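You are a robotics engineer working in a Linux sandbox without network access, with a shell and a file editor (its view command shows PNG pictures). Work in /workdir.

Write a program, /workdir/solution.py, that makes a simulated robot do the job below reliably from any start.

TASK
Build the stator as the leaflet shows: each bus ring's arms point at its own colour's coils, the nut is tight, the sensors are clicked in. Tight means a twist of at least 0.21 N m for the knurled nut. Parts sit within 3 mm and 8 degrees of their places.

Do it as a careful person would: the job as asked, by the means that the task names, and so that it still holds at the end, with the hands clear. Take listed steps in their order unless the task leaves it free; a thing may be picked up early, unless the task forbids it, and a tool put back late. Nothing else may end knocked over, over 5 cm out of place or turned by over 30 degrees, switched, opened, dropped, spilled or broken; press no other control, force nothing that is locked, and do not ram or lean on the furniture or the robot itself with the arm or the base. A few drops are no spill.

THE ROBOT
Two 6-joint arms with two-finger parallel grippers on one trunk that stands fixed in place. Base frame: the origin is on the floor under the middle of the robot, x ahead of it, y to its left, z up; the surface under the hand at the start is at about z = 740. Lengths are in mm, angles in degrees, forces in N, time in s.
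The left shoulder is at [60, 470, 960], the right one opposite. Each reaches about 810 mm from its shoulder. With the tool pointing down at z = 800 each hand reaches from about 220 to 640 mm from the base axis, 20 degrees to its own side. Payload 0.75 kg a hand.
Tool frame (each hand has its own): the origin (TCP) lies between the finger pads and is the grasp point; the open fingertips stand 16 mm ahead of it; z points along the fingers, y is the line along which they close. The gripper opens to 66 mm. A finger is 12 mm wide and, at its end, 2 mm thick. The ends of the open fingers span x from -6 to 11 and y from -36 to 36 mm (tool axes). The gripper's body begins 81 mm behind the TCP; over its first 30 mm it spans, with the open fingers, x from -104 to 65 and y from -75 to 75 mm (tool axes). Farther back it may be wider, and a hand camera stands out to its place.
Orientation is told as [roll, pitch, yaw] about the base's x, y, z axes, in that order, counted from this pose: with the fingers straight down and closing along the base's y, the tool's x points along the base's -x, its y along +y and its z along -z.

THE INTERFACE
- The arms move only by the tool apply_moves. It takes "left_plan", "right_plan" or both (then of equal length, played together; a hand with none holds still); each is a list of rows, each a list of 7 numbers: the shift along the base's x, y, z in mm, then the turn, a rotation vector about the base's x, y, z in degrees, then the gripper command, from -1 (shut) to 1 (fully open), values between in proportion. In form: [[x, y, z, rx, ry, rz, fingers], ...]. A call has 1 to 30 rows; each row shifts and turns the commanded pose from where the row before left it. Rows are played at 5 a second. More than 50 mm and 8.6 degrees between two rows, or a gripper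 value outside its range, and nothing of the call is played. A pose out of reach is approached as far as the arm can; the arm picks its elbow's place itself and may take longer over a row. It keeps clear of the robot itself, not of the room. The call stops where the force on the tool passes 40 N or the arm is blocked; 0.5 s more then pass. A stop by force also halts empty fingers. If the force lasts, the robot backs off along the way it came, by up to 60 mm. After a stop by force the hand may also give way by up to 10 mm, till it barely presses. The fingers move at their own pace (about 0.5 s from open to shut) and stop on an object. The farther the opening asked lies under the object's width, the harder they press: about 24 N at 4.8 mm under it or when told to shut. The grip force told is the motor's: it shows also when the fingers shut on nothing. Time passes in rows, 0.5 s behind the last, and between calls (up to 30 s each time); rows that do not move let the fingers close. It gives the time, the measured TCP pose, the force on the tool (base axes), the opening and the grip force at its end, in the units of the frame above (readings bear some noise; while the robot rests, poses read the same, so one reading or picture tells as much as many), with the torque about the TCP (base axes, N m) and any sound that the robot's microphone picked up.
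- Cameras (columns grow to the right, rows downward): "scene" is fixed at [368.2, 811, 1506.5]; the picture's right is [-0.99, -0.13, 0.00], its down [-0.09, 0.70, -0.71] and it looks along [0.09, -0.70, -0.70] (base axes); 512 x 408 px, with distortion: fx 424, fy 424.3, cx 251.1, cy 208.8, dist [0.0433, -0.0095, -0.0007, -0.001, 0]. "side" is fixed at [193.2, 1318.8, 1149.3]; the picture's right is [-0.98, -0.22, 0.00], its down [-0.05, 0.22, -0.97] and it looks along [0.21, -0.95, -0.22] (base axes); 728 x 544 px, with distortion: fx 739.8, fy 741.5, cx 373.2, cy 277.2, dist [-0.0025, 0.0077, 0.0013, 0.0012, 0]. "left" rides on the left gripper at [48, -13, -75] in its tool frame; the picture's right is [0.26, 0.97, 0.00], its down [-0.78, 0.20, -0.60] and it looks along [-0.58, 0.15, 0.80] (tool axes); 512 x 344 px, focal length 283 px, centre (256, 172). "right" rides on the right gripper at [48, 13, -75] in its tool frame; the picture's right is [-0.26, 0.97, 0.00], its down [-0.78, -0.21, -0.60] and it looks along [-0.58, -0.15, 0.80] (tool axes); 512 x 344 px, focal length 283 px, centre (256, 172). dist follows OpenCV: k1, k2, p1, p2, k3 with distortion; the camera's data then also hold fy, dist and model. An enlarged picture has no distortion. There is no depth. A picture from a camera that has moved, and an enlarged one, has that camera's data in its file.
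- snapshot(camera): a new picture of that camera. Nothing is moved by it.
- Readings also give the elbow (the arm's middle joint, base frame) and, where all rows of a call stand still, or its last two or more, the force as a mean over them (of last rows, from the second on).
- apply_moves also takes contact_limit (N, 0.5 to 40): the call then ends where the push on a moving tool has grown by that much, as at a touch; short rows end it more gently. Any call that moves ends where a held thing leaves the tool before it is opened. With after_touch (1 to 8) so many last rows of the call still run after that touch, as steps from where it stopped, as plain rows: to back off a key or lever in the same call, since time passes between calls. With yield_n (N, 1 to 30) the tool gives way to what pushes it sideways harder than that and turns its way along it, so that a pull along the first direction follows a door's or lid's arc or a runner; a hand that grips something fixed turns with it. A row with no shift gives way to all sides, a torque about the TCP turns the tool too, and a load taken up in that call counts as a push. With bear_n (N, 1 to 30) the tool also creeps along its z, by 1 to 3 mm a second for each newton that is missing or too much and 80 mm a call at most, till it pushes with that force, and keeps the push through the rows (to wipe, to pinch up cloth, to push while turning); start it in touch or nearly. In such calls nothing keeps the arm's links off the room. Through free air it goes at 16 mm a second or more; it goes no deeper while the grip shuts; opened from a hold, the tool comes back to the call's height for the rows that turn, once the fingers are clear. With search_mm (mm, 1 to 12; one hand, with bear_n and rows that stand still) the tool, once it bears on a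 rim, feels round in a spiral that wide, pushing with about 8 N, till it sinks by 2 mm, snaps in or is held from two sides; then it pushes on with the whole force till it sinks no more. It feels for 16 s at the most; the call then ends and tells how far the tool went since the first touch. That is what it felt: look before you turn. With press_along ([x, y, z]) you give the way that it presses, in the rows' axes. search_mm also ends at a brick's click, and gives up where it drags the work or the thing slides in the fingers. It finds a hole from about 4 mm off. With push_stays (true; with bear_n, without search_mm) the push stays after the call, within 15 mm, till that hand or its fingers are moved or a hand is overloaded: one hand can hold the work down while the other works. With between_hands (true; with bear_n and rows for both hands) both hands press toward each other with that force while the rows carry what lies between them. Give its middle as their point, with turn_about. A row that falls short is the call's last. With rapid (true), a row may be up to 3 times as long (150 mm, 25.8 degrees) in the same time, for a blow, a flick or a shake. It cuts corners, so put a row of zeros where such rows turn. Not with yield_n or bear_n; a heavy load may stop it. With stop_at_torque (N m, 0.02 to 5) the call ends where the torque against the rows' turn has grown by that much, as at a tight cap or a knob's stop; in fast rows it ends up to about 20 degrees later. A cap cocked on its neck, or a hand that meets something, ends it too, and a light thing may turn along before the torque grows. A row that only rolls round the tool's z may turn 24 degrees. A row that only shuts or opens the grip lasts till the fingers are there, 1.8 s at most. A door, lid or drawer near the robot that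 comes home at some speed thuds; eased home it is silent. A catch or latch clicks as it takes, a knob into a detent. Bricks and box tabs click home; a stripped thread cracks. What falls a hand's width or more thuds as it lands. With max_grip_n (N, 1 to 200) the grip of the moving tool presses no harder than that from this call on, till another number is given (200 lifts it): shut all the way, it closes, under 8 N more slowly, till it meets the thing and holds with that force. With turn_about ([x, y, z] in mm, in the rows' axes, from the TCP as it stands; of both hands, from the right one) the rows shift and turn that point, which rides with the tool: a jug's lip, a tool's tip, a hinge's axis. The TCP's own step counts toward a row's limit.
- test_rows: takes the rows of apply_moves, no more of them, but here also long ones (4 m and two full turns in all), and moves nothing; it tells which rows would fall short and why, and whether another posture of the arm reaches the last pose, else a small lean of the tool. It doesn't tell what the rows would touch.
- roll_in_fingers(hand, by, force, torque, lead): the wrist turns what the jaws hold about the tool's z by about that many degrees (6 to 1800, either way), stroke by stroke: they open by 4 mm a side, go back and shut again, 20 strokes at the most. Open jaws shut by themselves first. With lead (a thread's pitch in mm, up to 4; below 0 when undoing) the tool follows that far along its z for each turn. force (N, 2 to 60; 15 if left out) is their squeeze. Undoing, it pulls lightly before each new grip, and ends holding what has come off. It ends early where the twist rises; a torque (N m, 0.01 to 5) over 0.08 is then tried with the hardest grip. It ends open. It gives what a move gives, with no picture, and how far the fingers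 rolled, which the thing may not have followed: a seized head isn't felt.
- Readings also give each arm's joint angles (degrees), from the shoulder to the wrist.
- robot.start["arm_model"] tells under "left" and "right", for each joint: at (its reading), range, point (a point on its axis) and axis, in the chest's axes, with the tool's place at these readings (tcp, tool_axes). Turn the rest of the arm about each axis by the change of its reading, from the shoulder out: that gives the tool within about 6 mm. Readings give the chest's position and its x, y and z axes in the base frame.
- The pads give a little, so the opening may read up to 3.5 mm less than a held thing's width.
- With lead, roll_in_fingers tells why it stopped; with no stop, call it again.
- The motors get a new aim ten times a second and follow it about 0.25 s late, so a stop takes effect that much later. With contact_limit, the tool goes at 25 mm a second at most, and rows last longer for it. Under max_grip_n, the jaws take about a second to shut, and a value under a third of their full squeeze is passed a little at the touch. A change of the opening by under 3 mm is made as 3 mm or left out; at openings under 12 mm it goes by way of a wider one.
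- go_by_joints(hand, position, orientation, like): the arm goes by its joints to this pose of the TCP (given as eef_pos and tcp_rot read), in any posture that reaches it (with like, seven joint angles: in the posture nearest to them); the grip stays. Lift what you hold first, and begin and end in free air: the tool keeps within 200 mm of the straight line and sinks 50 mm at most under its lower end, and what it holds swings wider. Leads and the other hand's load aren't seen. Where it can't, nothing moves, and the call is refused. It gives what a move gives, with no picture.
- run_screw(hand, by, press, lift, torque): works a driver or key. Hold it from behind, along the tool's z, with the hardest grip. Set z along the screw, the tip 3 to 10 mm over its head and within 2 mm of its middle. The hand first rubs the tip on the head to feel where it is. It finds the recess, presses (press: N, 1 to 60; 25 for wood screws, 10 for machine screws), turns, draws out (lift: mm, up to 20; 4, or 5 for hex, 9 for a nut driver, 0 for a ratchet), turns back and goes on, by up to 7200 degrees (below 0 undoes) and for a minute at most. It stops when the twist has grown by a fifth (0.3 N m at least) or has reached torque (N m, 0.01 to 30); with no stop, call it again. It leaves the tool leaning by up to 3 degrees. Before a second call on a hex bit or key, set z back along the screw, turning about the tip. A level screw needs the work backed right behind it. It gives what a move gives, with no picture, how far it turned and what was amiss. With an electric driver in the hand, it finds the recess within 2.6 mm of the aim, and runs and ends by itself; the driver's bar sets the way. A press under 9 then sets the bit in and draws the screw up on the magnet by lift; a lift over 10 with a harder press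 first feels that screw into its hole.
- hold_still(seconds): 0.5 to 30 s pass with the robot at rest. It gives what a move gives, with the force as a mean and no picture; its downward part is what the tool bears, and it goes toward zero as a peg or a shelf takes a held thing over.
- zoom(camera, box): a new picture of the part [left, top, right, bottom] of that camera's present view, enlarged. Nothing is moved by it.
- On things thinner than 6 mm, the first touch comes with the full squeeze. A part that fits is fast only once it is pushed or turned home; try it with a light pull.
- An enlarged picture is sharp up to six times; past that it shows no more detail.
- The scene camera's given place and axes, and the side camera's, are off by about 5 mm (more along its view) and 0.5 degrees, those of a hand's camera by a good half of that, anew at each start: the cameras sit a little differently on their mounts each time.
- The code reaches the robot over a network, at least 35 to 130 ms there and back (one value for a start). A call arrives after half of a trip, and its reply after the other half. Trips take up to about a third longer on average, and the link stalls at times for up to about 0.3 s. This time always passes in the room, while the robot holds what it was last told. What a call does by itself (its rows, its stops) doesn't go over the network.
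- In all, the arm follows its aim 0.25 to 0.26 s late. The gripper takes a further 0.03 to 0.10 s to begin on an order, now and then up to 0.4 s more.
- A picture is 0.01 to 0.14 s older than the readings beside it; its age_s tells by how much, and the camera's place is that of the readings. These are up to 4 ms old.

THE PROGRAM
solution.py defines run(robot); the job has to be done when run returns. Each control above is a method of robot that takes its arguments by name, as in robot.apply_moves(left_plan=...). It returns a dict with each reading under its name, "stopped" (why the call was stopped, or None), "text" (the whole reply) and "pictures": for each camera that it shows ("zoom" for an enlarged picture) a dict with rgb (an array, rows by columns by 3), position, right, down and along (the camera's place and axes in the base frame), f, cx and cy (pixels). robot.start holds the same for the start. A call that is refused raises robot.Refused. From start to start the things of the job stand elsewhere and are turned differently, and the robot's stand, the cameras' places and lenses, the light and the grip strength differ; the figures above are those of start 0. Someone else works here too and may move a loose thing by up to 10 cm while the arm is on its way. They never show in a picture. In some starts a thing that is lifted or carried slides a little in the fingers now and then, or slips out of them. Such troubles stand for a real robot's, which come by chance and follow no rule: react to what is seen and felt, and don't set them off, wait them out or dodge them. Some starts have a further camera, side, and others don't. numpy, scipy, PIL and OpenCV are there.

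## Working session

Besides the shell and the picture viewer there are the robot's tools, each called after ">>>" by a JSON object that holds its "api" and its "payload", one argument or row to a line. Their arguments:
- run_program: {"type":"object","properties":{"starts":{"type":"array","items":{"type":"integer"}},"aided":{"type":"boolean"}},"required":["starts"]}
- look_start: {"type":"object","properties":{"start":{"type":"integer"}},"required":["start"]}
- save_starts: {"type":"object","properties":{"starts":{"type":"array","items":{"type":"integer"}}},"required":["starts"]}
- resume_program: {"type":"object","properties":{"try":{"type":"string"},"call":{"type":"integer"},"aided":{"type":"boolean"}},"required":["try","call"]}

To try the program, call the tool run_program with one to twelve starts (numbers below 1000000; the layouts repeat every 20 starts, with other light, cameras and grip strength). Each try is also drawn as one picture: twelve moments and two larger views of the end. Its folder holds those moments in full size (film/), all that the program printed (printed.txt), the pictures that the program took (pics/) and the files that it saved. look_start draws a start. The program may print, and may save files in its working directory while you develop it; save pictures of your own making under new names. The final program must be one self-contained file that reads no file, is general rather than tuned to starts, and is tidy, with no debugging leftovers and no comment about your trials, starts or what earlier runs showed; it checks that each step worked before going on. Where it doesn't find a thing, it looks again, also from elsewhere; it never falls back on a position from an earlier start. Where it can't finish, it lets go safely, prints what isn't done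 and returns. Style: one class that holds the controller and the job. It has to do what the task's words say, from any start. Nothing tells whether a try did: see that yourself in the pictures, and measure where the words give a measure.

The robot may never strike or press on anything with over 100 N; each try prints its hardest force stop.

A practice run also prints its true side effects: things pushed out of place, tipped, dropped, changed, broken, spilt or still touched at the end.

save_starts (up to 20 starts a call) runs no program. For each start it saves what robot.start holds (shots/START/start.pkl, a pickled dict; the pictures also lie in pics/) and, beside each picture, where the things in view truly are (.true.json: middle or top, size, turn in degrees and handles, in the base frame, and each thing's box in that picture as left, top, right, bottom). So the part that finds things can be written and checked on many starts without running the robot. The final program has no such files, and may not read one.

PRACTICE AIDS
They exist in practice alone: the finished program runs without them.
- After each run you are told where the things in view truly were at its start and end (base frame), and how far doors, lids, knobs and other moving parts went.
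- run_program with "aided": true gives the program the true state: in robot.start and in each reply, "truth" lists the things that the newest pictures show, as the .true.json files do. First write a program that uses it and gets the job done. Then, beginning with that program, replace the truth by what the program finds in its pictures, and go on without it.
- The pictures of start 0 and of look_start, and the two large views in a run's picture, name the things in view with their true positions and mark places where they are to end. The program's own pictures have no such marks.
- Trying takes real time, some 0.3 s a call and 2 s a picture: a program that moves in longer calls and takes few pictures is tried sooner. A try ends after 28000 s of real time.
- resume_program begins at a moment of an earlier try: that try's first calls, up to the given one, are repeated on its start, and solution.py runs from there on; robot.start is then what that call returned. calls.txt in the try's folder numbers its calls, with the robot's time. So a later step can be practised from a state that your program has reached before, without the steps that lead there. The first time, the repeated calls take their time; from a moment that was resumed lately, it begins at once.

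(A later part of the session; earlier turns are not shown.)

```bash
cd /workdir; cat dev/cls_see.py
```

```text
from plan import *  # dev


class StatorBuilder:
    """Drives both arms, keeps track of what lies where, and builds the stator."""

    def __init__(self, robot):
        self.robot = robot
        start = robot.start
        self.arms = {hand: arm_geometry(start["arm_model"][hand], start["chest position"]) for hand in HANDS}
        self.take(start)
        self.command = dict(self.read)
        self.opening = {hand: 66.0 for hand in HANDS}
        self.lead = {hand: np.array([-PLAY, PLAY]) for hand in HANDS}
        self.told = {hand: inv(self.read[hand]) @ make_view(start["pictures"][hand])["pose"] for hand in HANDS}
        self.mounts = {hand: inv(TIP) @ self.told[hand] for hand in HANDS}
        self.mats = {hand: np.array([125.0, 137.0, 126.0]) for hand in HANDS}
        self.last_sighted = dict(self.joints)
        self.spans = {hand: np.arange(24) + 24 * k for k, hand in enumerate(HANDS)}
        self.state = np.zeros(48)
        self.covariance = np.diag(np.tile(np.r_[ERROR_SPREAD, SLACK_SPREAD], 2) ** 2)
        self.things, self.stator, self.held = [], None, None
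        self.mat_votes, self.pale_votes = np.zeros(MAP_SIZE), np.zeros(MAP_SIZE)
        self.bench, self.backdrop = np.zeros(MAP_SIZE, bool), np.zeros(MAP_SIZE, np.float32)
        self.parked = {hand: True for hand in HANDS}

    def take(self, reply):
        self.reply = reply
        turns = {hand: Rotation.from_euler("xyz", reply[hand + "_tcp_rot"], degrees=True) for hand in HANDS}
        self.read = {hand: pose(reply[hand + "_eef_pos"], turns[hand].as_matrix() @ DOWN) for hand in HANDS}
        self.joints = {hand: inverse(self.arms[hand], self.read[hand]) for hand in HANDS}

    # ---- Where the hands and the things truly are: one filter for the arms' errors and the things' places.

    def corrections(self, hand, errors=None):
        errors = self.state[self.spans[hand]] if errors is None else errors
        shoulder = self.arms[hand][0]
        return (pose(shoulder + errors[6:9], errors[9:12]) @ pose(-shoulder), errors[:6] + errors[18:],
                TIP @ pose(errors[12:15], errors[15:18]))

    def tip(self, hand, joints=None, errors=None):
        """The pose of the middle between the fingertips."""
        base, offsets, tool = self.corrections(hand, errors)
        return base @ forward(self.arms[hand], (self.joints[hand] if joints is None else joints) + offsets) @ tool

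    def joints_for(self, hand, tip):
        base, offsets, tool = self.corrections(hand)
        return inverse(self.arms[hand], inv(base) @ tip @ inv(tool)) - offsets

    def camera(self, view, errors=None):
        return self.tip(view["hand"], view["joints"], errors) @ self.mounts[view["hand"]]

    def place_of(self, thing):
        if thing is self.held:
            return self.tip(thing.hand) @ thing.grip
        if thing.seat is not None:
            return self.place_of(self.stator) @ thing.seat
        x, y, yaw = self.state[thing.span]
        return flat(x, y, TABLE, yaw) @ thing.rest

    def add_thing(self, kind, colour, place, rest):
        thing = SimpleNamespace(number=len(self.state), kind=kind, colour=colour, seat=None, failures=0.0,
                                span=len(self.state) + np.arange(3))
        self.state, self.covariance = np.pad(self.state, (0, 3)), np.pad(self.covariance, (0, 3))
        self.things.append(thing)
        self.set_place(thing, place, rest)
        return thing

    def set_place(self, thing, place, rest, spread=8.0):
        ground = place @ inv(rest)
        thing.rest, self.state[thing.span] = rest, [*ground[:2, 3], yaw_of(ground)]
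        self.covariance[thing.span] = self.covariance[:, thing.span] = 0
        self.covariance[thing.span, thing.span] = spread ** 2

    def expect(self, view, thing):
        """A thing's pose in a view, its covariance, and how that pose goes with the filter's state."""
        span, place = self.spans[view["hand"]], self.place_of(thing)
        frame = inv(self.camera(view)) @ place
        rates = np.zeros((6, len(self.state)))
        for index, nudge in zip(span[:18], np.eye(24)):
            rates[:, index] = offset(frame, inv(self.camera(view, self.state[span] + 0.1 * nudge)) @ place) / 0.1
        rates[:, span[18:]] = rates[:, span[:6]]
        ground = place @ inv(thing.rest)
        for index, nudge in zip(thing.span, (pose((0.1, 0, 0)) @ ground, pose((0, 0.1, 0)) @ ground,
                                             ground @ flat(0, 0, 0, 0.1))):
            rates[:, index] = offset(place, nudge @ thing.rest) / 0.1
        own = SHAPE_SPREAD * (1 if thing.kind == "stator" else [1.5, 1.5, 2, 5, 5, 5])
        return frame, rates @ self.covariance @ rates.T + np.diag(own ** 2), rates

    def shape_of(self, thing):
        parts = [moved(part.seat, SHAPES[part.kind]) for part in self.things if part.seat is not None]
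        return join(SHAPES["stator"], *parts) if thing.kind == "stator" else SHAPES[thing.kind]

    def sight(self, view, thing):
        """Fits a known thing in a view and learns from it. Gives how well it matched, 0 if not at all."""
        frame, spread, rates = self.expect(view, thing)
        shape = self.shape_of(thing)
        doubt = np.sqrt(np.trace(spread[:3, :3])) * view["f"] / max(np.linalg.norm(frame[:3, 3]), 50)
        guess = slide_search(view, shape, frame, 4 + 2.5 * doubt)[1]
        fit = fit_edges(view, shape, guess, 4 * spread, anchor=frame)
        change, weight = offset(frame, fit["pose"]), np.linalg.inv(spread)
        self.note("sight", view, thing, fit, change, change @ weight @ change)  # log
        if fit["match"] < GOOD_MATCH[thing.kind] or fit["count"] < 25 or change @ weight @ change > 60:
            return 0.0
        gain = self.covariance @ rates.T @ weight
        self.state = self.state + gain @ change
        self.covariance = self.covariance - gain @ (spread - np.linalg.inv(fit["info"] / 4 + weight)) @ gain.T
        view["seen"].append(thing)
        return fit["match"]

    # ---- Looking

    def picture(self, hand):
        view = make_view(self.robot.snapshot(camera=hand)["pictures"][hand])
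        self.joints[hand] = inverse(self.arms[hand], view["pose"] @ inv(self.told[hand]))
        view.update(hand=hand, joints=self.joints[hand], opening=self.reply[hand + "_opening"], seen=[])
        return view

    def prepare(self, view):
        """Masks the fingers, sorts the colours, and lets the filter forget the slack of the last posture."""
        hand = view["hand"]
        for hull in finger_hulls(view["opening"]):
            view["free"][silhouette(view, carry(inv(self.mounts[hand]), hull), 4)] = 0
        pixels = np.argwhere(view["free"][::4, ::4])[:, ::-1] * 4.0
        ground = on_level(view, self.camera(view), pixels, TABLE)
        bare = (np.abs(ground[:, 0] - 465) < 175) & (np.abs(ground[:, 1] - 100) < 450)
        if self.stator:
            bare &= np.linalg.norm(ground - self.place_of(self.stator)[:3, 3], axis=1) > 150
        if bare.sum() > 300:
            self.mats[hand] = np.median(lookup(view["image"], pixels[bare]), 0)
        view["paint"] = paint(view, self.mats[hand])
        slack = self.spans[hand][18:]
        kept = np.exp(-np.abs(view["joints"] - self.last_sighted[hand]).max() / 12)
        self.state[slack] *= kept
        self.covariance[slack] *= kept
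        self.covariance[:, slack] *= kept
        self.covariance[slack, slack] += (1 - kept ** 2) * SLACK_SPREAD ** 2
        self.last_sighted[hand] = view["joints"]
        return view

    def calibrate_mount(self, hand, views):
        """Finds the camera's true place from where it sees the hand's own fingertips."""
        guess, shifts = inv(self.mounts[hand]), []
        for view in views:
            outline = finger_outline(view["opening"])
            fit = fit_edges(view, outline, slide_search(view, outline, guess, 25)[1],
                            [5, 5, 5, 0.02, 0.02, 0.02], anchor=guess)
            shifts.append((fit["match"], offset(fit["pose"], guess)[:3]))
            del view["layers"]
        best = sorted(shifts, key=lambda shift: -shift[0])[:3]
        self.note("mount", hand, shifts)  # log
        self.mounts[hand] = pose(np.median([shift for _, shift in best], 0)) @ self.mounts[hand]

    def best_pose(self, view, kind, spot, reach):
        """Tries every way in which a part may rest near a spot. Gives score, colour, place and rest."""
        camera, shape, guesses = self.camera(view), SHAPES[kind], []
        pixel = project(view, carry(inv(camera), spot))
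        for rest in RESTS.get(kind, [UPRIGHT]):
            middle = carry(rest, CORES[kind])[:, 2].max() * 0.7
            x, y, _ = on_level(view, camera, pixel, TABLE + middle)
            scale = view["f"] / np.linalg.norm(spot - camera[:3, 3])
            tries = [slide_search(view, shape, inv(camera) @ flat(x, y, TABLE, yaw) @ rest, reach * scale)
                     for yaw in np.arange(0, PERIODS[kind] if rest[2, 2] > 0.9 else 360, 15)]
            guesses += [(frame, rest) for _, frame in sorted(tries, key=lambda one: -one[0])[:3]]
        height = 1 + self.doubt(view["hand"])
        results = []
        for frame, rest in guesses:
            place = self.rested(camera @ frame, rest, camera[:3, 3])
            turn = np.kron(np.eye(2), rest[:3, :3])
            spread = turn.T @ np.diag(np.square([6, 6, height, 0.7, 0.7, 10])) @ turn
            fit = fit_edges(view, shape, inv(camera) @ place, spread, widths=(3, 2, 1.4, 1, 0.7, 0.7))
            shown, inside, beside, around = appearance(view, kind, fit["pose"])
            if shown > 0.55 and fit["count"] >= 16:
                colour = max(LOOKS[kind][0], key=inside.get)
                filled = min(inside[colour] / FILL[kind], 1)
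                score = fit["match"] + 0.5 * (filled - 1) - 0.5 * beside[colour] - max(0.5 - around["mat"], 0)
                results.append((score, colour, self.rested(camera @ fit["pose"], rest, camera[:3, 3]), rest,
                                (fit["match"], filled, beside[colour], around["mat"], shown)))
        return max(results, key=lambda result: result[0], default=(0.0,))

    def doubt(self, hand):
        """How far the height of a hand may be off."""
        span, joints = self.spans[hand], self.last_sighted[hand]
        rates = [self.tip(hand, joints, self.state[span] + nudge)[2, 3] for nudge in np.eye(24)]
        rates = np.array(rates) - self.tip(hand, joints)[2, 3]
        return float(np.sqrt(rates @ self.covariance[np.ix_(span, span)] @ rates))

    @staticmethod
    def rested(place, rest, eye):
        """The pose on the bench that looks from the eye like this one."""
        ground = place @ inv(rest)
        sight = ground[:3, 3] - eye
        x, y, _ = eye + sight * (TABLE - eye[2]) / sight[2]
        return flat(x, y, TABLE, yaw_of(ground)) @ rest

    def find_stator(self, view):
        camera, shape, best = self.camera(view), SHAPES["stator"], {"match": 0.0}
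        for x, y in disc_centres(view, camera, 91, TABLE + 8):
            tries = [slide_search(view, shape, inv(camera) @ flat(x, y, TABLE, yaw), 12) for yaw in range(0, 30, 5)]
            frame = max(tries, key=lambda one: one[0])[1]
            fit = fit_edges(view, shape, frame, [8, 8, 8, 2, 2, 5], widths=(5, 4, 3, 2, 1.4, 1, 0.7))
            if fit["count"] > 250 and fit["match"] > best["match"]:
                best = fit
        if best["match"] < 0.4:
            return
        tab = np.array([[x, y, 11.0] for x in (97, 123) for y in (-52, -20, 20, 52)])
        frames = [best["pose"] @ flat(0, 0, 0, 30 * k) for k in range(12)]
        pixels = np.array([project(view, carry(frame, tab)) for frame in frames])
        colours = lookup(view["paint"].astype(np.float32), pixels.round())
        votes = np.where(is_free(view, pixels), 1.0 * (colours == PAINTS.index("pale"))
                         - (colours == PAINTS.index("mat")), 0).sum(1)
        frame = frames[np.argmax(votes)]
        self.note("stator", view, best, votes)  # log
        if votes.max() >= 3 and votes.max() >= np.sort(votes)[-2] + 2:
            place = self.rested(camera @ frame, UPRIGHT, camera[:3, 3])
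            if self.stator:
                self.set_place(self.stator, place, UPRIGHT)
            else:
                self.stator = self.add_thing("stator", None, place, UPRIGHT)
            self.sight(view, self.stator)

    def outline(self, view, thing, margin=3):
        return silhouette(view, carry(inv(self.camera(view)) @ self.place_of(thing), CORNERS[thing.kind]), margin)

    def check_grip(self, view):
        """Measures how the held part sits in the fingers, and hides it from further searches."""
        thing, to_camera = self.held, inv(self.mounts[view["hand"]])
        turn = np.kron(np.eye(2), thing.grip[:3, :3])
        spread, fits = turn.T @ np.diag(np.square([4, 1, 4, 2, 10, 5])) @ turn, []
        for tilt in (0, -12, 12):
            frame = to_camera @ pose(turn=(0, tilt, 0)) @ thing.grip
            guess = slide_search(view, SHAPES[thing.kind], frame, 15)[1]
            fits.append(fit_edges(view, SHAPES[thing.kind], guess, spread, anchor=frame))
        fit = max(fits, key=lambda one: one["match"] - 0.05 * (one is not fits[0]))
        self.note("grip", view, thing, fit, offset(thing.grip, inv(to_camera) @ fit["pose"]))  # log
        if fit["match"] > GOOD_MATCH[thing.kind] - 0.1:
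            thing.grip = inv(to_camera) @ fit["pose"]
            view["seen"].append(thing)
        view["free"][self.outline(view, thing, 4)] = 0
        view.pop("layers", None)

    def check_stator(self, view):
        if self.stator:
            frame = inv(self.camera(view)) @ self.place_of(self.stator)
            if len(edge_points(view, SHAPES["stator"], frame)[0]) > 80 and self.sight(view, self.stator):
                return
        self.find_stator(view)

    def check_pockets(self, view, holder):
        """Looks for the white dots of sensors that stand in the holder."""
        for along in (-36, 0, 36):
            place = self.place_of(holder) @ flat(along, 0, POCKET_FLOOR, 90)
            if any(np.linalg.norm((self.place_of(thing) - place)[:2, 3]) < 12 for thing in self.loose()):
                continue
            frame = inv(self.camera(view)) @ place
            shown, inside, _, _ = appearance(view, "sensor", frame)
            dot = silhouette(view, carry(frame, np.c_[ngon(4, 8), np.full(8, 33.9)]))
            if shown > 0.7:  # log
                self.note("pocket", view, along, inside["dark"], paint_shares(view, dot))  # log
            if shown > 0.7 and inside["dark"] > 0.6 and 0.12 < paint_shares(view, dot)["pale"] < 0.7:
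                self.sight(view, self.add_thing("sensor", None, place, pose((0, 0, POCKET_FLOOR))))

    def take_stock(self, view):
        """Checks the things that a view should show, and adds those that it shows besides."""
        camera = self.camera(view)
        known = self.outline(view, self.stator) if self.stator else np.zeros(view["free"].shape, bool)
        for thing in [thing for thing in self.things if thing.seat is None and thing not in (self.stator, self.held)]:
            shown, inside, _, _ = appearance(view, thing.kind, inv(camera) @ self.place_of(thing))
            match = self.sight(view, thing) if shown > 0.5 else None
            if match == 0 and shown > 0.7 and inside["mat"] > 0.6:
                self.things.remove(thing)
            elif match and match < SURE_MATCH and shown > 0.7 and thing.kind == "coil":
                self.discover(view, ["coil"], self.place_of(thing)[:3, 3] + [0, 0, 15], match)
            if match and thing.kind == "holder":
                self.check_pockets(view, thing)
            if shown > 0 and match != 0:
                known |= self.outline(view, thing)
        for colour in ("red", "yellow", "blue", "pale", "dark"):
            mask = ((view["paint"] == PAINTS.index(colour)) & (view["free"] > 0) & ~known).astype(np.uint8)
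            _, _, stats, centres = cv2.connectedComponentsWithStats(cv2.morphologyEx(mask, cv2.MORPH_OPEN, np.ones((2, 2))))
            for pixel, count in zip(centres[1:], stats[1:, cv2.CC_STAT_AREA]):
                spot = on_level(view, camera, pixel, TABLE + 10)
                sight, depth = np.linalg.norm(spot - camera[:3, 3]), carry(inv(camera), spot)[2]
                area = count * depth ** 3 / sight / view["f"] ** 2
                kinds = [kind for kind, (colours, low, high) in LOOKS.items() if colour in colours and low < area < high]
                if kinds and sight < min(600, 2.4 * (camera[2, 3] - TABLE)):
                    self.discover(view, kinds, spot)
        view["known"] = known

    def discover(self, view, kinds, spot, rival=0.0):
        """Enters the part that lies at a spot, in place of any that was thought to lie there."""
        found = {kind: self.best_pose(view, kind, spot, 14 if kind != "holder" else 30) for kind in kinds}
        kind = max(found, key=lambda name: found[name][0])
        self.note("discover", view, kind, spot, found)  # log
        if found[kind][0] < max(0.42, rival + 0.03):
            return
        _, colour, place, rest, _ = found[kind]
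        near = [thing for thing in self.things if thing.seat is None and thing not in (self.stator, self.held)
                and np.linalg.norm((self.place_of(thing) - place)[:2, 3]) < 18]
        if any(thing.kind != kind and thing in view["seen"] for thing in near):
            return
        self.things = [thing for thing in self.things if thing not in near]
        thing = self.add_thing(kind, colour if kind in ("coil", "ring") else None, place, rest)
        if self.sight(view, thing) and kind == "holder":
            self.check_pockets(view, thing)

    def chart(self, view):
        """Maps the bench mat, and the leaflet or wall that rises behind it."""
        view["free"][view["known"]] = 0
        for votes, colour in ((self.mat_votes, "mat"), (self.pale_votes, "pale")):
            share, shown = from_above(view, self.camera(view), np.float32(view["paint"] == PAINTS.index(colour)), TABLE)
            votes += share * shown
        mat = (self.mat_votes > 0.7).astype(np.uint8)
        tall = cv2.morphologyEx(np.uint8(self.pale_votes > 3 * self.mat_votes + 0.5), cv2.MORPH_CLOSE, np.ones((9, 9)))
        tall = cv2.morphologyEx(tall, cv2.MORPH_OPEN, np.ones((20, 40)))
        behind = np.maximum.accumulate((tall > 0) & (np.cumsum(mat, 0) > 60), 0)
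        self.backdrop = np.minimum(2.2 * CELL * np.cumsum(behind, 0), 300).astype(np.float32)
        mat = cv2.morphologyEx(mat, cv2.MORPH_OPEN, np.ones((5, 5)))
        self.bench = (cv2.morphologyEx(np.maximum(mat, self.heights() > 0), cv2.MORPH_CLOSE, np.ones((40, 40))) > 0) & ~behind

    def study(self, view):
        self.prepare(view)
        if self.held:
            self.check_grip(view)
        self.check_stator(view)
        self.take_stock(view)
        self.note("view", view)  # log
        return view

    def look(self, hand):
        return self.study(self.picture(hand))

    def outlooks(self, hand):
        """Poses for looking over the bench, each with the ground that it shows."""
        view = make_view(self.robot.start["pictures"][hand])
        for hull in finger_hulls(66):
            view["free"][silhouette(view, carry(inv(self.mounts[hand]), hull), 4)] = 0
        view["free"] = cv2.erode(view["free"], np.ones((35, 35)), borderValue=0)
        ground = np.dstack([MAP_POINTS, np.full(MAP_SIZE, TABLE)])[::10, ::10]
        side = 1 if hand == "right" else -1
        for heading, out, turn, pitch in product(range(-30, 76, 15), (260, 340, 420, 490), (-45, 0, 45), (-18, 0)):
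            x, y, _ = self.arms[hand][0] + rot((0, 0, side * heading)) @ (out, 0, 0)
            tip = tool_pose((x, y, TABLE + 200), side * heading + turn, pitch)
            if x > 200 and np.isfinite(self.strain(hand, tip)):
                seen = carry(inv(tip @ self.mounts[hand]), ground)
                yield hand, tip, is_free(view, project(view, seen)) & (seen[..., 2] > 0) & (np.linalg.norm(seen, axis=2) < 460)

    def scan(self, wanted, hands=HANDS):
        """Takes the picture that shows most of the wanted ground, and strikes that ground off."""
        hand, tip, shown = max((outlook for hand in hands for outlook in self.outlooks(hand)),
                               key=lambda outlook: wanted[outlook[2]].sum() * (0.85 if self.parked[outlook[0]] else 1))
        wanted[shown] *= 0.08
        self.opening[hand] = 66.0
        self.travel(hand, tip, 30.0)
        return self.picture(hand)

    def ground_near(self, middle, spread):
        spots = MAP_POINTS[::10, ::10]
        nearer = np.min([np.linalg.norm(spots - arm[0][:2], axis=2) for arm in self.arms.values()], 0)
        return np.exp(-0.5 * ((spots - middle) ** 2).sum(2) / spread ** 2) * (nearer < 730) * (spots[..., 0] > 240)

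    def missing(self):
        """The kinds of things of which fewer are known than the job takes."""
        wanted = [("stator", None, [UPRIGHT])] + STEPS
        return [(kind, colour) for kind, colour, seats in wanted
                if sum((thing.kind, thing.colour) == (kind, colour) for thing in self.things) < len(seats)]

    def survey(self):
        """Looks over the whole bench with both hands' cameras."""
        for hand in HANDS:
            self.take(self.robot.go_by_joints(hand=hand, position=list(PARK[hand]), orientation=[0, 0, 0]))
            self.command[hand] = tool_pose(PARK[hand], 0)
        wanted = self.ground_near((470, 80), 330)
        views = [self.scan(wanted, [hand]) for hand in HANDS for _ in range(4)]
        for hand in HANDS:
            self.calibrate_mount(hand, [view for view in views if view["hand"] == hand])
        for view in sorted(views, key=lambda view: -len(disc_centres(view, self.camera(view), 91, TABLE + 8))):
            self.chart(self.study(view))
        for _ in range(12):
            if not self.missing():
                break
            self.chart(self.study(self.scan(wanted)))

    def search(self, middle):
        """Looks round a place, and farther and farther from it, until nothing is missing."""
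        wanted = self.ground_near(middle, 90) + 0.01 * self.ground_near(middle, 400)
        for _ in range(10):
            self.study(self.scan(wanted))
            if not self.missing():
                break
```

```bash
cd /workdir; cat dev/cls_move.py dev/cls_plan.py
```

```text
    # ---- Moving

    def play(self, hand, rows, **options):
        """Plays rows; raises Trouble where the robot stops them."""
        for k in range(0, len(rows), 30):
            self.take(self.robot.apply_moves(**{hand + "_plan": rows[k:k + 30]}, **options))
            if self.reply["stopped"]:
                self.command[hand] = self.read[hand]
                raise Trouble(self.reply["stopped"])

    def line(self, hand, start, end, step):
        """Joint angles that take the fingertips straight from one posture to another, easing out."""
        shares = np.linspace(0, 1, 9)
        tips = [self.tip(hand, start + share * (end - start)) for share in shares]
        turn = 8 * max(np.linalg.norm(row_between(a, b)[3:]) for a, b in zip(tips, tips[1:]))
        first, shift = tips[0][:3, 3], tips[-1][:3, 3] - tips[0][:3, 3]
        steps = np.ones(int(np.ceil(max(np.linalg.norm(shift) / step, turn / 7.5) + 0.6)))
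        steps[-1] = 0.35
        path = []
        for share in np.cumsum(steps) / steps.sum():
            blend = start + share * (end - start)
            joints = self.joints_for(hand, pose(first + share * shift, self.tip(hand, blend)[:3, :3]))
            path.append(joints if limit_margins(joints).min() > 0 and np.abs(joints - blend).max() < 60 else blend)
        return path

    def rows_to(self, hand, aim):
        target = forward(self.arms[hand], aim.clip(JOINT_LOW - 4, JOINT_HIGH + 1))
        row, self.command[hand] = row_between(self.command[hand], target), target
        parts = int(np.ceil(max(np.linalg.norm(row[:3]) / 49.5, np.linalg.norm(row[3:]) / 8.5, 0.5)))
        return [[*map(float, row / parts), self.opening[hand] / 33 - 1]] * parts

    def move(self, hand, *goals, step=44.0, learn=np.inf):
        """Takes the fingertips through these poses and gives the miss, as a shift and a turn.

        Each joint is led by as much as it has been trailing; a miss over learn counts as a touch, not as trailing."""
        path = [self.joints[hand]]
        for goal in goals:
            path += self.line(hand, path[-1], self.joints_for(hand, goal).clip(JOINT_LOW, JOINT_HIGH), step)
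        lead, aim = self.lead[hand], inverse(self.arms[hand], self.command[hand])
        reached, run, rows = path[0], np.zeros(6), []
        for joints in path[1:]:
            change = joints - reached
            moving = np.abs(change) > 0.02
            run = np.where(moving, np.where(change * run > 0, run, 0) + change, run)
            reached = np.where(moving, joints, reached)
            aim = np.where(moving, joints + np.where(change > 0, lead[1], lead[0]), aim)
            rows += self.rows_to(hand, aim)
        self.play(hand, rows)
        miss = row_between(goals[-1], self.tip(hand))
        self.note("move", hand, miss, aim - self.joints[hand], run, lead.copy(), learn, len(rows))  # log
        for joint in np.flatnonzero(run) if np.linalg.norm(miss[:3]) < learn else ():
            side = int(run[joint] > 0)
            change = np.clip(aim[joint] - self.joints[hand][joint] - lead[side, joint], -1.5, 1.5)
            lead[side, joint] += change
            lead[1 - side, joint] += 0.5 * change * (abs(run[joint]) > 5)
            if lead[1, joint] < lead[0, joint]:
                lead[1 - side, joint] = lead[side, joint]
        return miss

    def settle(self, hand, goal, within, tries):
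        """Moves to a pose and corrects until the readings agree with it."""
        for _ in range(tries):
            miss = self.move(hand, goal, step=15.0, learn=6.0)
            if np.linalg.norm(miss[:2]) < within and abs(miss[2]) < 1.3 and np.abs(miss[3:]).max() < 1.2 * within:
                break
        return miss

    def relax(self, hand):
        """Stops pushing, where the hand is."""
        self.play(hand, self.rows_to(hand, self.joints[hand] + self.lead[hand].mean(0)))

    def fingers(self, hand, opening):
        self.opening[hand] = float(np.clip(opening, 0, 66))
        self.play(hand, [[0.0] * 6 + [self.opening[hand] / 33 - 1]])
        return self.reply[hand + "_opening"]

    def travel(self, hand, goal, margin=12.0):
        """Goes to a pose, no higher over the things between than it has to. The other arm makes room first."""
        other = HANDS[hand == "left"]
        if not self.parked[other]:
            self.park(other)
        self.parked[hand] = False
        self.cross(hand, goal, margin)

    def cross(self, hand, goal, margin):
        start = self.tip(hand)
        path = self.line(hand, self.joints[hand], self.joints_for(hand, goal), 8.0)
        tips = np.array([self.tip(hand, joints) for joints in path])
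        points = [BODY, finger_points(self.opening[hand])]
        if self.held:
            points.append(carry(self.held.grip, CORNERS[self.held.kind]))
        lacking = margin - clearance(grown(self.heights(), 14), tips, np.vstack(points))
        height = (tips[:, 2, 3] + lacking)[lacking > 0].max(initial=0)
        over = [raised(end, height - end[2, 3]) for end in (start, goal) if height > end[2, 3]]
        self.move(hand, *over, goal)

    def park(self, hand):
        self.parked[hand] = True
        self.cross(hand, tool_pose(PARK[hand], 0), 25.0)
    # ---- Planning

    def loose(self, kind=None, colour=None):
        return [thing for thing in self.things if thing.seat is None and thing.kind in ENTRIES
                and (kind is None or (thing.kind, thing.colour) == (kind, colour))]

    def heights(self, *without):
        heights = self.backdrop.copy()
        for thing in self.things:
            if thing is not self.held and thing not in without:
                raise_heights(heights, thing.kind, self.place_of(thing))
        return heights

    def strain(self, hand, tips):
        """How near to its limits an arm comes for these poses; infinite beyond them."""
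        margins = limit_margins(self.joints_for(hand, tips))
        cost = (np.maximum(1 - margins / SOFT_MARGIN, 0) ** 2).sum(-1)
        return np.where((margins < HARD_MARGIN).any(-1), np.inf, cost)

    def grasp_costs(self, thing, places, maps):
        """How awkward each grasp is for each hand at each place, as [hand, place, grasp]."""
        fine, coarse = maps
        costs = np.full((2, len(places), len(GRASPS[thing.kind])), np.inf)
        for index, grasp in enumerate(GRASPS[thing.kind]):
            tips = places @ grasp.pose
            at = np.flatnonzero((tips[:, 2, 2] < -0.45) & (np.abs(tips[:, 2, 1]) < 0.35))
            strains = np.array([np.maximum(self.strain(hand, tips[at]), self.strain(hand, tips[at] @ LOOK_BACK))
                                for hand in HANDS])
            reached = np.isfinite(strains).any(0)
            at, strains = at[reached], strains[:, reached]
            tips, fingers = tips[at], finger_points(min(grasp.width + 14, 66))
            body = np.minimum(clearance(coarse, tips, BODY), clearance(coarse, tips @ LOOK_BACK, BODY))
            cost = grasp.cost + 1.5 * (1 + tips[:, 2, 2]) + 0.5 * (clearance(coarse, tips, fingers) < 0)
            cost += np.maximum(20 - body, 0) / 40
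            costs[:, at, index] = np.where((body > 4) & (clearance(fine, tips, fingers) > 0.3), cost + strains, np.inf)
        return costs

    def seat_options(self, thing, seat):
        period = max(PERIODS[thing.kind], 30)
        return [seat @ flat(0, 0, 0, yaw) for yaw in range(0, 360, period)]

    def seat_costs(self, thing, seats, coarse):
        """How awkward it is for the left hand to bring a part to each seat with each grasp, as [seat, grasp]."""
        grasps, places = GRASPS[thing.kind], self.place_of(self.stator) @ np.array(seats)
        costs = np.full((len(seats), len(grasps)), np.inf)
        for index, grasp in enumerate(grasps):
            if grasp.final:
                tips = places @ grasp.pose
                costs[:, index] = np.maximum(self.strain("left", tips), self.strain("left", raised(tips, 60)))
                costs[clearance(coarse, tips, BODY) < 4, index] = np.inf
                if thing.kind == "nut":
                    costs[:, index] += np.abs(self.joints_for("left", tips)[:, 5]) / 200
        return costs

    def free_places(self, thing, heights, keep_out):
        """Poses in which a part may be put down near its place or between the arms, and how cramped they are."""
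        free = self.bench & (heights < 1) & ~keep_out
        room = CELL * cv2.distanceTransform(free.astype(np.uint8), cv2.DIST_L2, 5)[::10, ::10] - RADII[thing.kind]
        spots = MAP_POINTS[::10, ::10]
        farther = np.max([np.linalg.norm(spots - arm[0][:2], axis=2) for arm in self.arms.values()], 0)
        away = np.linalg.norm(spots - self.place_of(thing)[:2, 3], axis=2)
        sparse = np.indices(away.shape).sum(0) % 2 == 0
        usable = (room > 10) & ((farther < 690) | (sparse & (away < 230))) & (away > 15)
        turned = [flat(0, 0, 0, yaw) @ rest for rest in RESTS.get(thing.kind, [UPRIGHT])[:2 if thing.kind == "sensor" else 1]
                  for yaw in range(0, max(PERIODS[thing.kind], 30) if rest[2, 2] > 0.9 else 360, 30)]
        places = np.array([pose((x, y, TABLE)) for x, y in spots[usable]]).reshape(-1, 1, 4, 4) @ np.array(turned)
        cramped = np.maximum(35 - room[usable], 0) / 40 + away[usable] / 1500
        return places.reshape(-1, 4, 4), np.repeat(cramped, len(turned))

    def route(self, thing, seats=None, keep_out=False, direct=False):
        """The first hop on the cheapest way of a part to one of these seats, or else to a handier place.

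        A part that the left hand can't take upright as it lies gets there by way of places on the bench."""
        grasps, heights = GRASPS[thing.kind], self.heights(thing)
        maps = grown(heights, 4), grown(heights, 14)
        now = self.grasp_costs(thing, self.place_of(thing)[None], maps)[:, 0] + thing.failures
        finish = np.full(now.shape, np.inf)
        if seats:
            options = [(seat, option) for seat in seats for option in self.seat_options(thing, seat)]
            at_seats = self.seat_costs(thing, [option for _, option in options], grown(self.backdrop, 14))
            finish[0], index = at_seats.min(0), np.argmin(now[0] + at_seats.min(0))
            cost = now[0, index] + finish[0, index]
            if cost < 1.6 or direct:
                return SimpleNamespace(cost=cost, thing=thing, hand="left", index=index, place=None,
                                       seat=options[np.argmin(at_seats[:, index])])
        else:
            finish[0] = [0 if grasp.final else np.inf for grasp in grasps]
        places, cramped = self.free_places(thing, heights, keep_out)
        costs, onward = self.grasp_costs(thing, places, maps), finish
        for _ in range(3):
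            ready = 1 + cramped + np.minimum((costs + onward[:, None]).min((0, 2)), np.inf if seats else 9)
            via = costs + ready[:, None]
            onward = np.minimum(finish, via.min(1, initial=np.inf))
        totals = now + via.min(1, initial=np.inf)
        side, index = np.unravel_index(np.argmin(totals), totals.shape)
        if seats and not totals[side, index] < cost:
            return self.route(thing, seats, direct=True)
        place = places[np.argmin(via[side, :, index])] if len(places) else None
        return SimpleNamespace(cost=totals[side, index], thing=thing, hand=HANDS[side], index=index, place=place, seat=None)

    def overreach(self, shifts):
        """How far the farthest seat would lie beyond the left arm's easy reach, were the stator shifted so."""
        shoulder, (_, upper, fore, *_) = self.arms["left"]
        seats = carry(self.place_of(self.stator), [seat[:3, 3] for *_, seats in STEPS for seat in seats])
        return np.linalg.norm(seats[:, None, :2] + shifts - shoulder[:2], axis=2).max(0) - 0.965 * (upper + fore)

    def stator_way(self):
        """The handiest shift that brings the stator into reach, the parts in its way, and the ground it sweeps."""
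        shifts = np.array([*product(range(-300, 301, 10), repeat=2)], float)
        shifts = shifts[self.overreach(shifts) < -12]
        circles = [(carry(self.place_of(self.stator), (x, y, 0))[:2], radius) for x, y, radius in STATOR_CIRCLES]
        things = [thing for thing in self.things if thing.seat is None and thing is not self.stator]
        middles = np.array([self.place_of(thing)[:2, 3] for thing in things]).reshape(-1, 2)
        gaps = np.min([to_segments(middles, middle, shifts) - radius for middle, radius in circles], 0)
        hits = gaps - np.array([RADII[thing.kind] for thing in things]).reshape(-1, 1) < 8
        room = CELL * cv2.distanceTransform(self.bench.astype(np.uint8), cv2.DIST_L2, 5)
        overhang = np.max([radius - room[cells(middle + shifts)] for middle, radius in circles], 0).clip(0)
        weights = np.array([100 if thing.kind in ENTRIES else 5000 for thing in things])
        best = np.argmin(np.linalg.norm(shifts, axis=1) + weights @ hits + 20 * overhang - 0.3 * shifts[:, 1])
        swept = np.any([to_segments(MAP_POINTS.reshape(-1, 2), middle, shifts[[best]]) < radius + 5
                        for middle, radius in circles], 0)
        return shifts[best], [thing for thing, hit in zip(things, hits[:, best]) if hit], swept.reshape(MAP_SIZE)
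```

```bash
cd /workdir; cat dev/cls_job.py dev/devmain.py tmp/d1.py dev/util.py tmp/mt.py
```

```text
    # ---- Handling parts

    def pick(self, hop):
        """Takes a part as planned. Tells whether it did; it doesn't where a close look changes the plan."""
        thing, hand, grasp = hop.thing, hop.hand, GRASPS[hop.thing.kind][hop.index]
        planned = self.place_of(thing)
        self.opening[hand] = min(grasp.width + 14, 66)
        self.travel(hand, planned @ grasp.pose @ LOOK_BACK)
        seen = self.look(hand)["seen"]
        if thing not in self.things:
            return False
        if thing not in seen:
            self.things.remove(thing)
            raise Trouble(f"no {thing.kind} where one was seen")
        change = offset(planned, self.place_of(thing))
        if np.linalg.norm(change[:3]) > 12 or np.linalg.norm(change[3:]) > 12:
            return False
        goal = self.place_of(thing) @ grasp.pose
        if np.linalg.norm(row_between(self.tip(hand), goal @ LOOK_BACK)[:3]) > 5:
            self.move(hand, goal @ pose((0, 0, -35)))
        thing.failures = thing.failures + 1.0 * (np.arange(len(GRASPS[thing.kind])) == hop.index)
        if np.linalg.norm(self.settle(hand, goal, 1.5, 3)[:3]) > 4.5:
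            raise Trouble("the fingers did not get round the part")
        width = self.fingers(hand, 0)
        self.note("shut", hand, thing, grasp.width, width, offset(goal, self.tip(hand)))  # log
        if not 0.68 * grasp.width < width < grasp.width + 3:
            raise Trouble("the grip missed")
        slide = offset(goal, self.tip(hand))[:3] * [1, 0, 1]
        thing.hand, thing.index, thing.grip, thing.failures = hand, hop.index, inv(grasp.pose @ pose(slide)), 0.0
        self.held = thing
        self.move(hand, raised(self.tip(hand), 25), step=20.0)
        return True

    def let_go(self, spare):
        """Opens the fingers by this much and draws them back from the held part."""
        thing, hand = self.held, self.held.hand
        self.relax(hand)
        place, self.held = self.place_of(thing), None
        self.fingers(hand, self.reply[hand + "_opening"] + spare)
        return place

    def put_down(self, place):
        thing, hand = self.held, self.held.hand
        self.travel(hand, raised(place, 25) @ inv(thing.grip))
        if thing not in self.look(hand)["seen"]:
            raise Trouble("the part is not seen in the fingers")
        if clearance(grown(self.heights(), 3), place[None], CORNERS[thing.kind])[0] < -2:
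            raise Trouble("the place is taken")
        self.settle(hand, raised(place, 5) @ inv(thing.grip), 3.0, 2)
        for depth in (3, 7):
            miss = self.move(hand, raised(place, -depth) @ inv(thing.grip), step=4.0, learn=0)
            self.note("down", thing, depth, miss)  # log
            if miss[2] > 1.5:
                break
        rest = max(RESTS.get(thing.kind, [UPRIGHT]), key=lambda rest: rest[2, :3] @ place[2, :3])
        self.set_place(thing, self.let_go(14), rest, 3.0)
        self.move(hand, self.tip(hand) @ LOOK_BACK, step=20.0)

    def put_aside(self):
        """Puts the held part down on the nearest free place."""
        thing, heights = self.held, self.heights()
        places, cramped = self.free_places(thing, heights, False)
        costs = self.grasp_costs(thing, places, (grown(heights, 4), grown(heights, 14)))
        costs = costs[HANDS.index(thing.hand), :, thing.index] + cramped
        self.put_down(places[np.argmin(costs)])

    def over_seat(self, seat, height):
        """The fingertips' pose that holds the part over its seat, its foot at this height of the stator."""
        return self.place_of(self.stator) @ raised(seat, height - seat[2, 3]) @ inv(self.held.grip)

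    def foot_height(self):
        return (inv(self.place_of(self.stator)) @ self.place_of(self.held))[2, 3]

    def engage(self, seat):
        """Brings the held part onto the tooth or post, or into the socket, that leads to its seat."""
        thing, hand, entry = self.held, self.held.hand, ENTRIES[self.held.kind]
        self.travel(hand, self.over_seat(seat, (STUD_TOP if thing.kind == "ring" else entry) + 14), 10.0)
        if thing.kind == "ring":
            self.look(hand)
            self.settle(hand, self.over_seat(seat, STUD_TOP + 5), 2.5, 2)
            self.move(hand, self.over_seat(seat, entry + 10), step=10.0, learn=4.0)
        for _ in range(4):
            seen = self.look(hand)["seen"]
            if thing not in seen or self.stator not in seen:
                raise Trouble("the part or the stator is not seen")
            miss = self.settle(hand, self.over_seat(seat, entry + 3.5), 0.6, 5)
            self.note("aligned", thing, miss)  # log
            if thing.kind == "nut":
                return
            miss = self.move(hand, self.over_seat(seat, entry - 7), step=3.0, learn=0)
            self.note("entered", thing, miss, self.reply["left_ft_force"])  # log
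            if self.foot_height() < entry - 3.5:
                return
            self.move(hand, self.over_seat(seat, entry + 9), step=8.0, learn=0)
        raise Trouble(f"the {thing.kind} does not go on")

    def is_seated(self, view, thing, seat):
        """Whether a view shows a part on its seat."""
        stator = inv(self.camera(view)) @ self.place_of(self.stator)
        blockers = moved(stator, self.shape_of(self.stator))[1] if thing.kind == "coil" else ()
        fit = fit_edges(view, SHAPES[thing.kind], stator @ seat, [1, 1, 4, 3, 3, 3], blockers[12:])
        change = offset(stator @ seat, fit["pose"])
        self.note("seated", view, thing, fit, change)  # log
        return fit["match"] > 0.3 and np.abs(change[:3]).max() < 2.5 and np.abs(change[3:]).max() < 5

    def insert(self, seat, option):
        thing, hand = self.held, self.held.hand
        self.engage(option)
        if thing.kind in ("nut", "sensor"):  # log
            raise SystemExit  # log
        for depth in (2.5, 7):
            miss = self.move(hand, self.over_seat(option, seat[2, 3] - depth), step=8.0, learn=0)
            self.note("pushed", thing, depth, miss, self.foot_height() - seat[2, 3], self.reply["left_ft_force"])  # log
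            if self.foot_height() < seat[2, 3] + 1.5:
                break
        self.let_go(7)
        thing.seat = seat
        self.move(hand, raised(self.tip(hand), 45), step=20.0)
        if not self.is_seated(self.look(hand), thing, option):
            print("NOT SEATED")  # log

    def slide_stator(self, shift):
        """Draws the stator over the mat by its boss."""
        hand, back = "left", pose((0, 0, -90))
        start, coarse = self.place_of(self.stator), grown(self.heights(self.stator), 14)
        end, grasps = pose((*shift, 0)) @ start, np.array([grasp.pose for grasp in GRASPS["stator"]])
        stages = [start @ grasps @ back, start @ grasps, end @ grasps, end @ grasps @ back]
        costs = np.max([np.where(clearance(coarse, tips, BODY) > 8, self.strain(hand, tips), np.inf) for tips in stages], 0)
        costs += 4 * (1 + stages[1][:, 2, 2]) - 0.3 * np.abs(stages[1][:, :2, 1] @ unit(shift))
        if not np.isfinite(costs.min()):
            raise Trouble("the stator is out of reach")
        grasp = grasps[np.argmin(costs)]
        self.opening[hand] = 56.0
        self.travel(hand, start @ grasp @ back)
        if self.stator not in self.look(hand)["seen"]:
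            raise Trouble("the stator is not seen")
        start = self.place_of(self.stator)
        self.settle(hand, start @ grasp @ pose((0, 0, -75)), 2.5, 2)
        if np.linalg.norm(self.settle(hand, start @ grasp, 2.5, 2)[:3]) > 6 or not 26 < self.fingers(hand, 0) < 35:
            raise Trouble("the grip on the stator missed")
        first = self.tip(hand)
        try:
            for beyond in (20, 30):
                self.move(hand, pose((*(shift + beyond * unit(shift)), 0)) @ first, step=9.0, learn=0)
                self.note("drag", shift, row_between(first, self.tip(hand)), self.reply["left_ft_force"])  # log
                if (self.tip(hand) - first)[:2, 3] @ unit(shift) > np.linalg.norm(shift) - 6:
                    break
        finally:
            self.relax(hand)
            self.set_place(self.stator, self.tip(hand) @ inv(first) @ start, UPRIGHT, 4.0)
            self.fingers(hand, 56)
            self.move(hand, self.tip(hand) @ back, step=20.0)
        if self.stator not in self.look(hand)["seen"]:
            raise Trouble("the stator is not seen")

    # ---- The job

    def next_hop(self, kind, colour, seats):
        parts = self.loose(kind, colour)
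        hop = min((self.route(part, seats, direct=True) for part in parts), key=lambda hop: hop.cost)
        if hop.cost > 1.6:
            hop = min((self.route(part, seats) for part in parts), key=lambda hop: hop.cost)
        if np.isfinite(hop.cost):
            return hop
        others = sorted((thing for thing in self.loose() if thing is not parts[0]),
                        key=lambda thing: np.linalg.norm((self.place_of(thing) - self.place_of(parts[0]))[:2, 3]))
        near = np.linalg.norm(MAP_POINTS - self.place_of(parts[0])[:2, 3], axis=2) < 130
        return min((self.route(thing, keep_out=near) for thing in others[:2] + parts[:1]), key=lambda hop: hop.cost)

    def advance(self, kind, colour, seats):
        """Does the next thing that it takes to fill one of these seats."""
        if self.held:
            return self.put_aside()
        if not self.stator or not self.loose(kind, colour):
            self.search(self.tip(HANDS[self.parked["left"]])[:2, 3])
            if not self.stator or not self.loose(kind, colour):
                raise Trouble(f"no {kind} is found")
        if self.overreach(np.zeros((1, 2)))[0] > 0:
            shift, in_the_way, swept = self.stator_way()
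            self.note("way", shift, in_the_way)  # log
            if not in_the_way:
                return self.slide_stator(shift)
            hop = min((self.route(thing, keep_out=swept) for thing in in_the_way), key=lambda hop: hop.cost)
        else:
            hop = self.next_hop(kind, colour, seats)
        self.note("hop", hop)  # log
        if not np.isfinite(hop.cost):
            raise Trouble(f"no way to take the {hop.thing.kind}")
        if self.pick(hop):
            self.insert(*hop.seat) if hop.seat else self.put_down(hop.place)
        elif self.missing():
            self.search(self.tip(hop.hand)[:2, 3])

    def recover(self):
        """Backs the working hand off, and looks round it."""
        hand = HANDS[self.parked["left"]]
        if self.held and self.reply[hand + "_opening"] < 0.55 * GRASPS[self.held.kind][self.held.index].width:
            self.things.remove(self.held)
            self.held = None
        if not self.held:
            self.fingers(hand, max(self.opening[hand], self.reply[hand + "_opening"] + 8))
        self.move(hand, raised(self.tip(hand), 45), step=20.0)
        if not self.held:
            self.search(self.tip(hand)[:2, 3])

    def open_seats(self, seats):
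        return [seat for seat in seats if not any(thing.seat is seat for thing in self.things)]

    def build(self):
        self.survey()
        troubles = 0
        for kind, colour, seats in STEPS:
            while self.open_seats(seats) and troubles < 8:
                try:
                    self.advance(kind, colour, self.open_seats(seats))
                except Trouble as trouble:
                    self.note("trouble", trouble)  # log
                    troubles += 1
                    self.recover()
        for hand in HANDS:
            self.park(hand)
import pickle, time, traceback
np.set_printoptions(precision=1, suppress=True, linewidth=200)


def name(t):
    return f"{t.colour or ''} {t.kind}#{(t.number - 48) // 3}".strip()


class Dev(StatorBuilder):
    pics = 0
    calls = 2
    def picture(self, hand):
        view = super().picture(hand)
        self.pics += 1
        view["n"] = self.pics
        return view

    def note(self, what, *a):
        L = self.__dict__.setdefault("log", [])
        t = "%6.1f" % self.reply["clock"]
        if what == "view":
            v = a[0]
            L.append(dict(what=what, n=v["n"], hand=v["hand"], camera=self.camera(v), opening=v["opening"], mount=self.mounts[v["hand"]], mat=self.mats[v["hand"]],
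                          things=[(x.kind, x.colour, self.place_of(x), x in v["seen"], x.seat is not None, x is self.held) for x in self.things]))
            print(t, "  view", v["n"], v["hand"], "tip", self.tip(v["hand"], v["joints"])[:3, 3], "seen", len(v["seen"]), "missing", self.missing())
        elif what == "move":
            L.append(dict(what=what, t=self.reply["clock"], hand=a[0], miss=a[1], seen=a[2], run=a[3], lead=a[4], learn=a[5], rows=a[6], q=self.joints[a[0]], force=self.reply[a[0] + "_ft_force"]))
        elif what == "sight":
            v, x, fit, change, chi = a
            L.append(dict(what=what, n=v["n"], kind=x.kind, number=x.number, match=fit["match"], count=fit["count"], change=change, chi=chi, range=np.linalg.norm(fit["pose"][:3, 3])))
            if np.linalg.norm(fit["pose"][:3, 3]) < (230 if x.kind == "stator" else 165):
                print(t, "    sight", v["n"], name(x), "%.2f" % fit["match"], fit["count"], change, "%.0f" % chi)
        elif what == "discover":
            v, kind, spot, found = a
            if found[kind][0] > 0.3:
                print(t, "    discover", v["n"], kind, spot[:2].round(), "%.2f" % found[kind][0], found[kind][1], np.round(found[kind][4], 2).tolist())
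        elif what in ("grip", "seated"):
            print(t, "   ", what, a[0]["n"], name(a[1]), "%.2f" % a[2]["match"], a[2]["count"], a[3])
        elif what == "stator":
            print(t, "    stator", a[0]["n"], "%.2f" % a[1]["match"], a[2])
        elif what == "pocket":
            print(t, "    pocket", a[0]["n"], a[1], "%.2f" % a[2], {k: round(float(x), 2) for k, x in a[3].items() if x > 0.05})
        elif what == "mount":
            print(t, "    mount", a[0], [(round(m, 2), s.round(1).tolist()) for m, s in a[1]])
        elif what == "hop":
            h = a[0]; tip = self.place_of(h.thing) @ GRASPS[h.thing.kind][h.index].pose
            print(t, "HOP", name(h.thing), self.place_of(h.thing)[:3, 3].round(), h.hand, "cost %.2f" % h.cost, "grasp", h.index, GRASPS[h.thing.kind][h.index].width, "tilt %.0f" % np.degrees(np.arccos(-tip[2, 2].clip(-1, 1))),
                  "->", ("seat", h.seat[0][:3, 3].round()) if h.seat else None if h.place is None else (h.place[:3, 3].round(), "up %.1f" % h.place[2, 2]))
        else:
            print(t, "  " + what.upper() if what == "trouble" else "    " + what, *[name(x) if isinstance(x, SimpleNamespace) else [name(y) for y in x] if what == "way" and isinstance(x, list) else round(x, 1) if isinstance(x, float) else x for x in a])

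    def dump(self):
        keep = {k: v for k, v in self.__dict__.items() if k not in ("robot", "reply", "log")}
        pickle.dump(dict(log=self.log, self=keep), open("log.pkl", "wb"))


def run(robot):
    B = Dev(robot)
    try:
        B.build()
    except SystemExit:
        pass
    except BaseException:
        traceback.print_exc()
        print(traceback.format_exc())
    finally:
        B.dump()
    print("END seated", sum(t.seat is not None for t in B.things), "pics", B.pics, "cpu %.0f" % time.process_time())
import sys,pickle; sys.path.insert(0,'.')
import numpy as np
from solution import *
np.set_printoptions(precision=2,suppress=True,linewidth=200)
D=pickle.load(open(sys.argv[1]+'/log.pkl','rb')); M=[m for m in D['log'] if m['what']=='move']
for a,b in zip(sys.argv[2::2],sys.argv[3::2]):
  for m in M:
    if float(a)<=m['t']<=float(b):
        print(m['t'],m['hand'][0],m['rows'],'L' if m['learn']>0 else '-','miss',m['miss'].round(1),'run',m['run'].round(1)[:5],'seen',m['seen'][:5],'lead2',m['lead'][:,1],'lead3',m['lead'][:,2],'q',m['q'][1:3].round())
  print()
import json,glob,sys,pickle,os
sys.path.insert(0,'/workdir/dev'); sys.path.insert(0,'/workdir/tmp')
from vis import *
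from mt import mont
np.set_printoptions(precision=2,suppress=True,linewidth=170)
def load(f):
    j=json.load(open(f[:-3]+'json')); j['rgb']=np.ascontiguousarray(cv2.imread(f)[...,::-1]); v=make_view(j); v['file']=f; return v
def draw(view,items,k=2,crop=None,gain=1.5):
    im=cv2.resize(np.clip(view['rgb'][...,::-1]*gain,0,255).astype(np.uint8),None,fx=k,fy=k,interpolation=cv2.INTER_CUBIC)
    im=np.ascontiguousarray(im)
    for it in items:
        shape,frame=it[:2]; col=it[2] if len(it)>2 else (0,255,0)
        p,a=edge_points(view,shape,frame,it[3] if len(it)>3 else (),spacing=3)
        for u in project(view,carry(frame,p)):
            c=((u+.5)*k-.5); cv2.circle(im,(int(round(c[0])),int(round(c[1]))),1 if k>3 else 0,col,-1)
    if crop: im=im[crop[1]*k:crop[3]*k,crop[0]*k:crop[2]*k]
    return im
def dark_free(v,thr=50):
    g=cv2.GaussianBlur(v['rgb'].max(2),(0,0),1.5)
    m=cv2.morphologyEx((g<thr).astype(np.uint8),cv2.MORPH_OPEN,np.ones((9,9)))
    n,l,st,_=cv2.connectedComponentsWithStats(m)
    m=np.isin(l,[i for i in range(1,n) if st[i,4]>6000])
    v['free']=1-cv2.dilate(m.astype(np.uint8),np.ones((9,9)))
import sys,cv2,numpy as np,glob
def mont(fs,cols,out,w=None,label=True):
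    ims=[]
    for f in fs:
        im=cv2.imread(f) if isinstance(f,str) else f.copy()
        if w: im=cv2.resize(im,(w,int(round(im.shape[0]*w/im.shape[1]))),interpolation=cv2.INTER_AREA if w<im.shape[1] else cv2.INTER_CUBIC)
        if label and isinstance(f,str): cv2.putText(im,f.split('/')[-1][:-4],(3,14),0,0.5,(0,255,255),1)
        ims.append(im)
    H=max(i.shape[0] for i in ims);W=max(i.shape[1] for i in ims)
    ims=[cv2.copyMakeBorder(i,0,H-i.shape[0],0,W-i.shape[1],0) for i in ims]
    while len(ims)%cols: ims.append(np.zeros_like(ims[0]))
    cv2.imwrite(out,np.vstack([np.hstack(ims[i:i+cols]) for i in range(0,len(ims),cols)]))
if __name__=='__main__':
    mont(sys.argv[3:],int(sys.argv[1]),'tmp/v.png',int(sys.argv[2]) or None)
```

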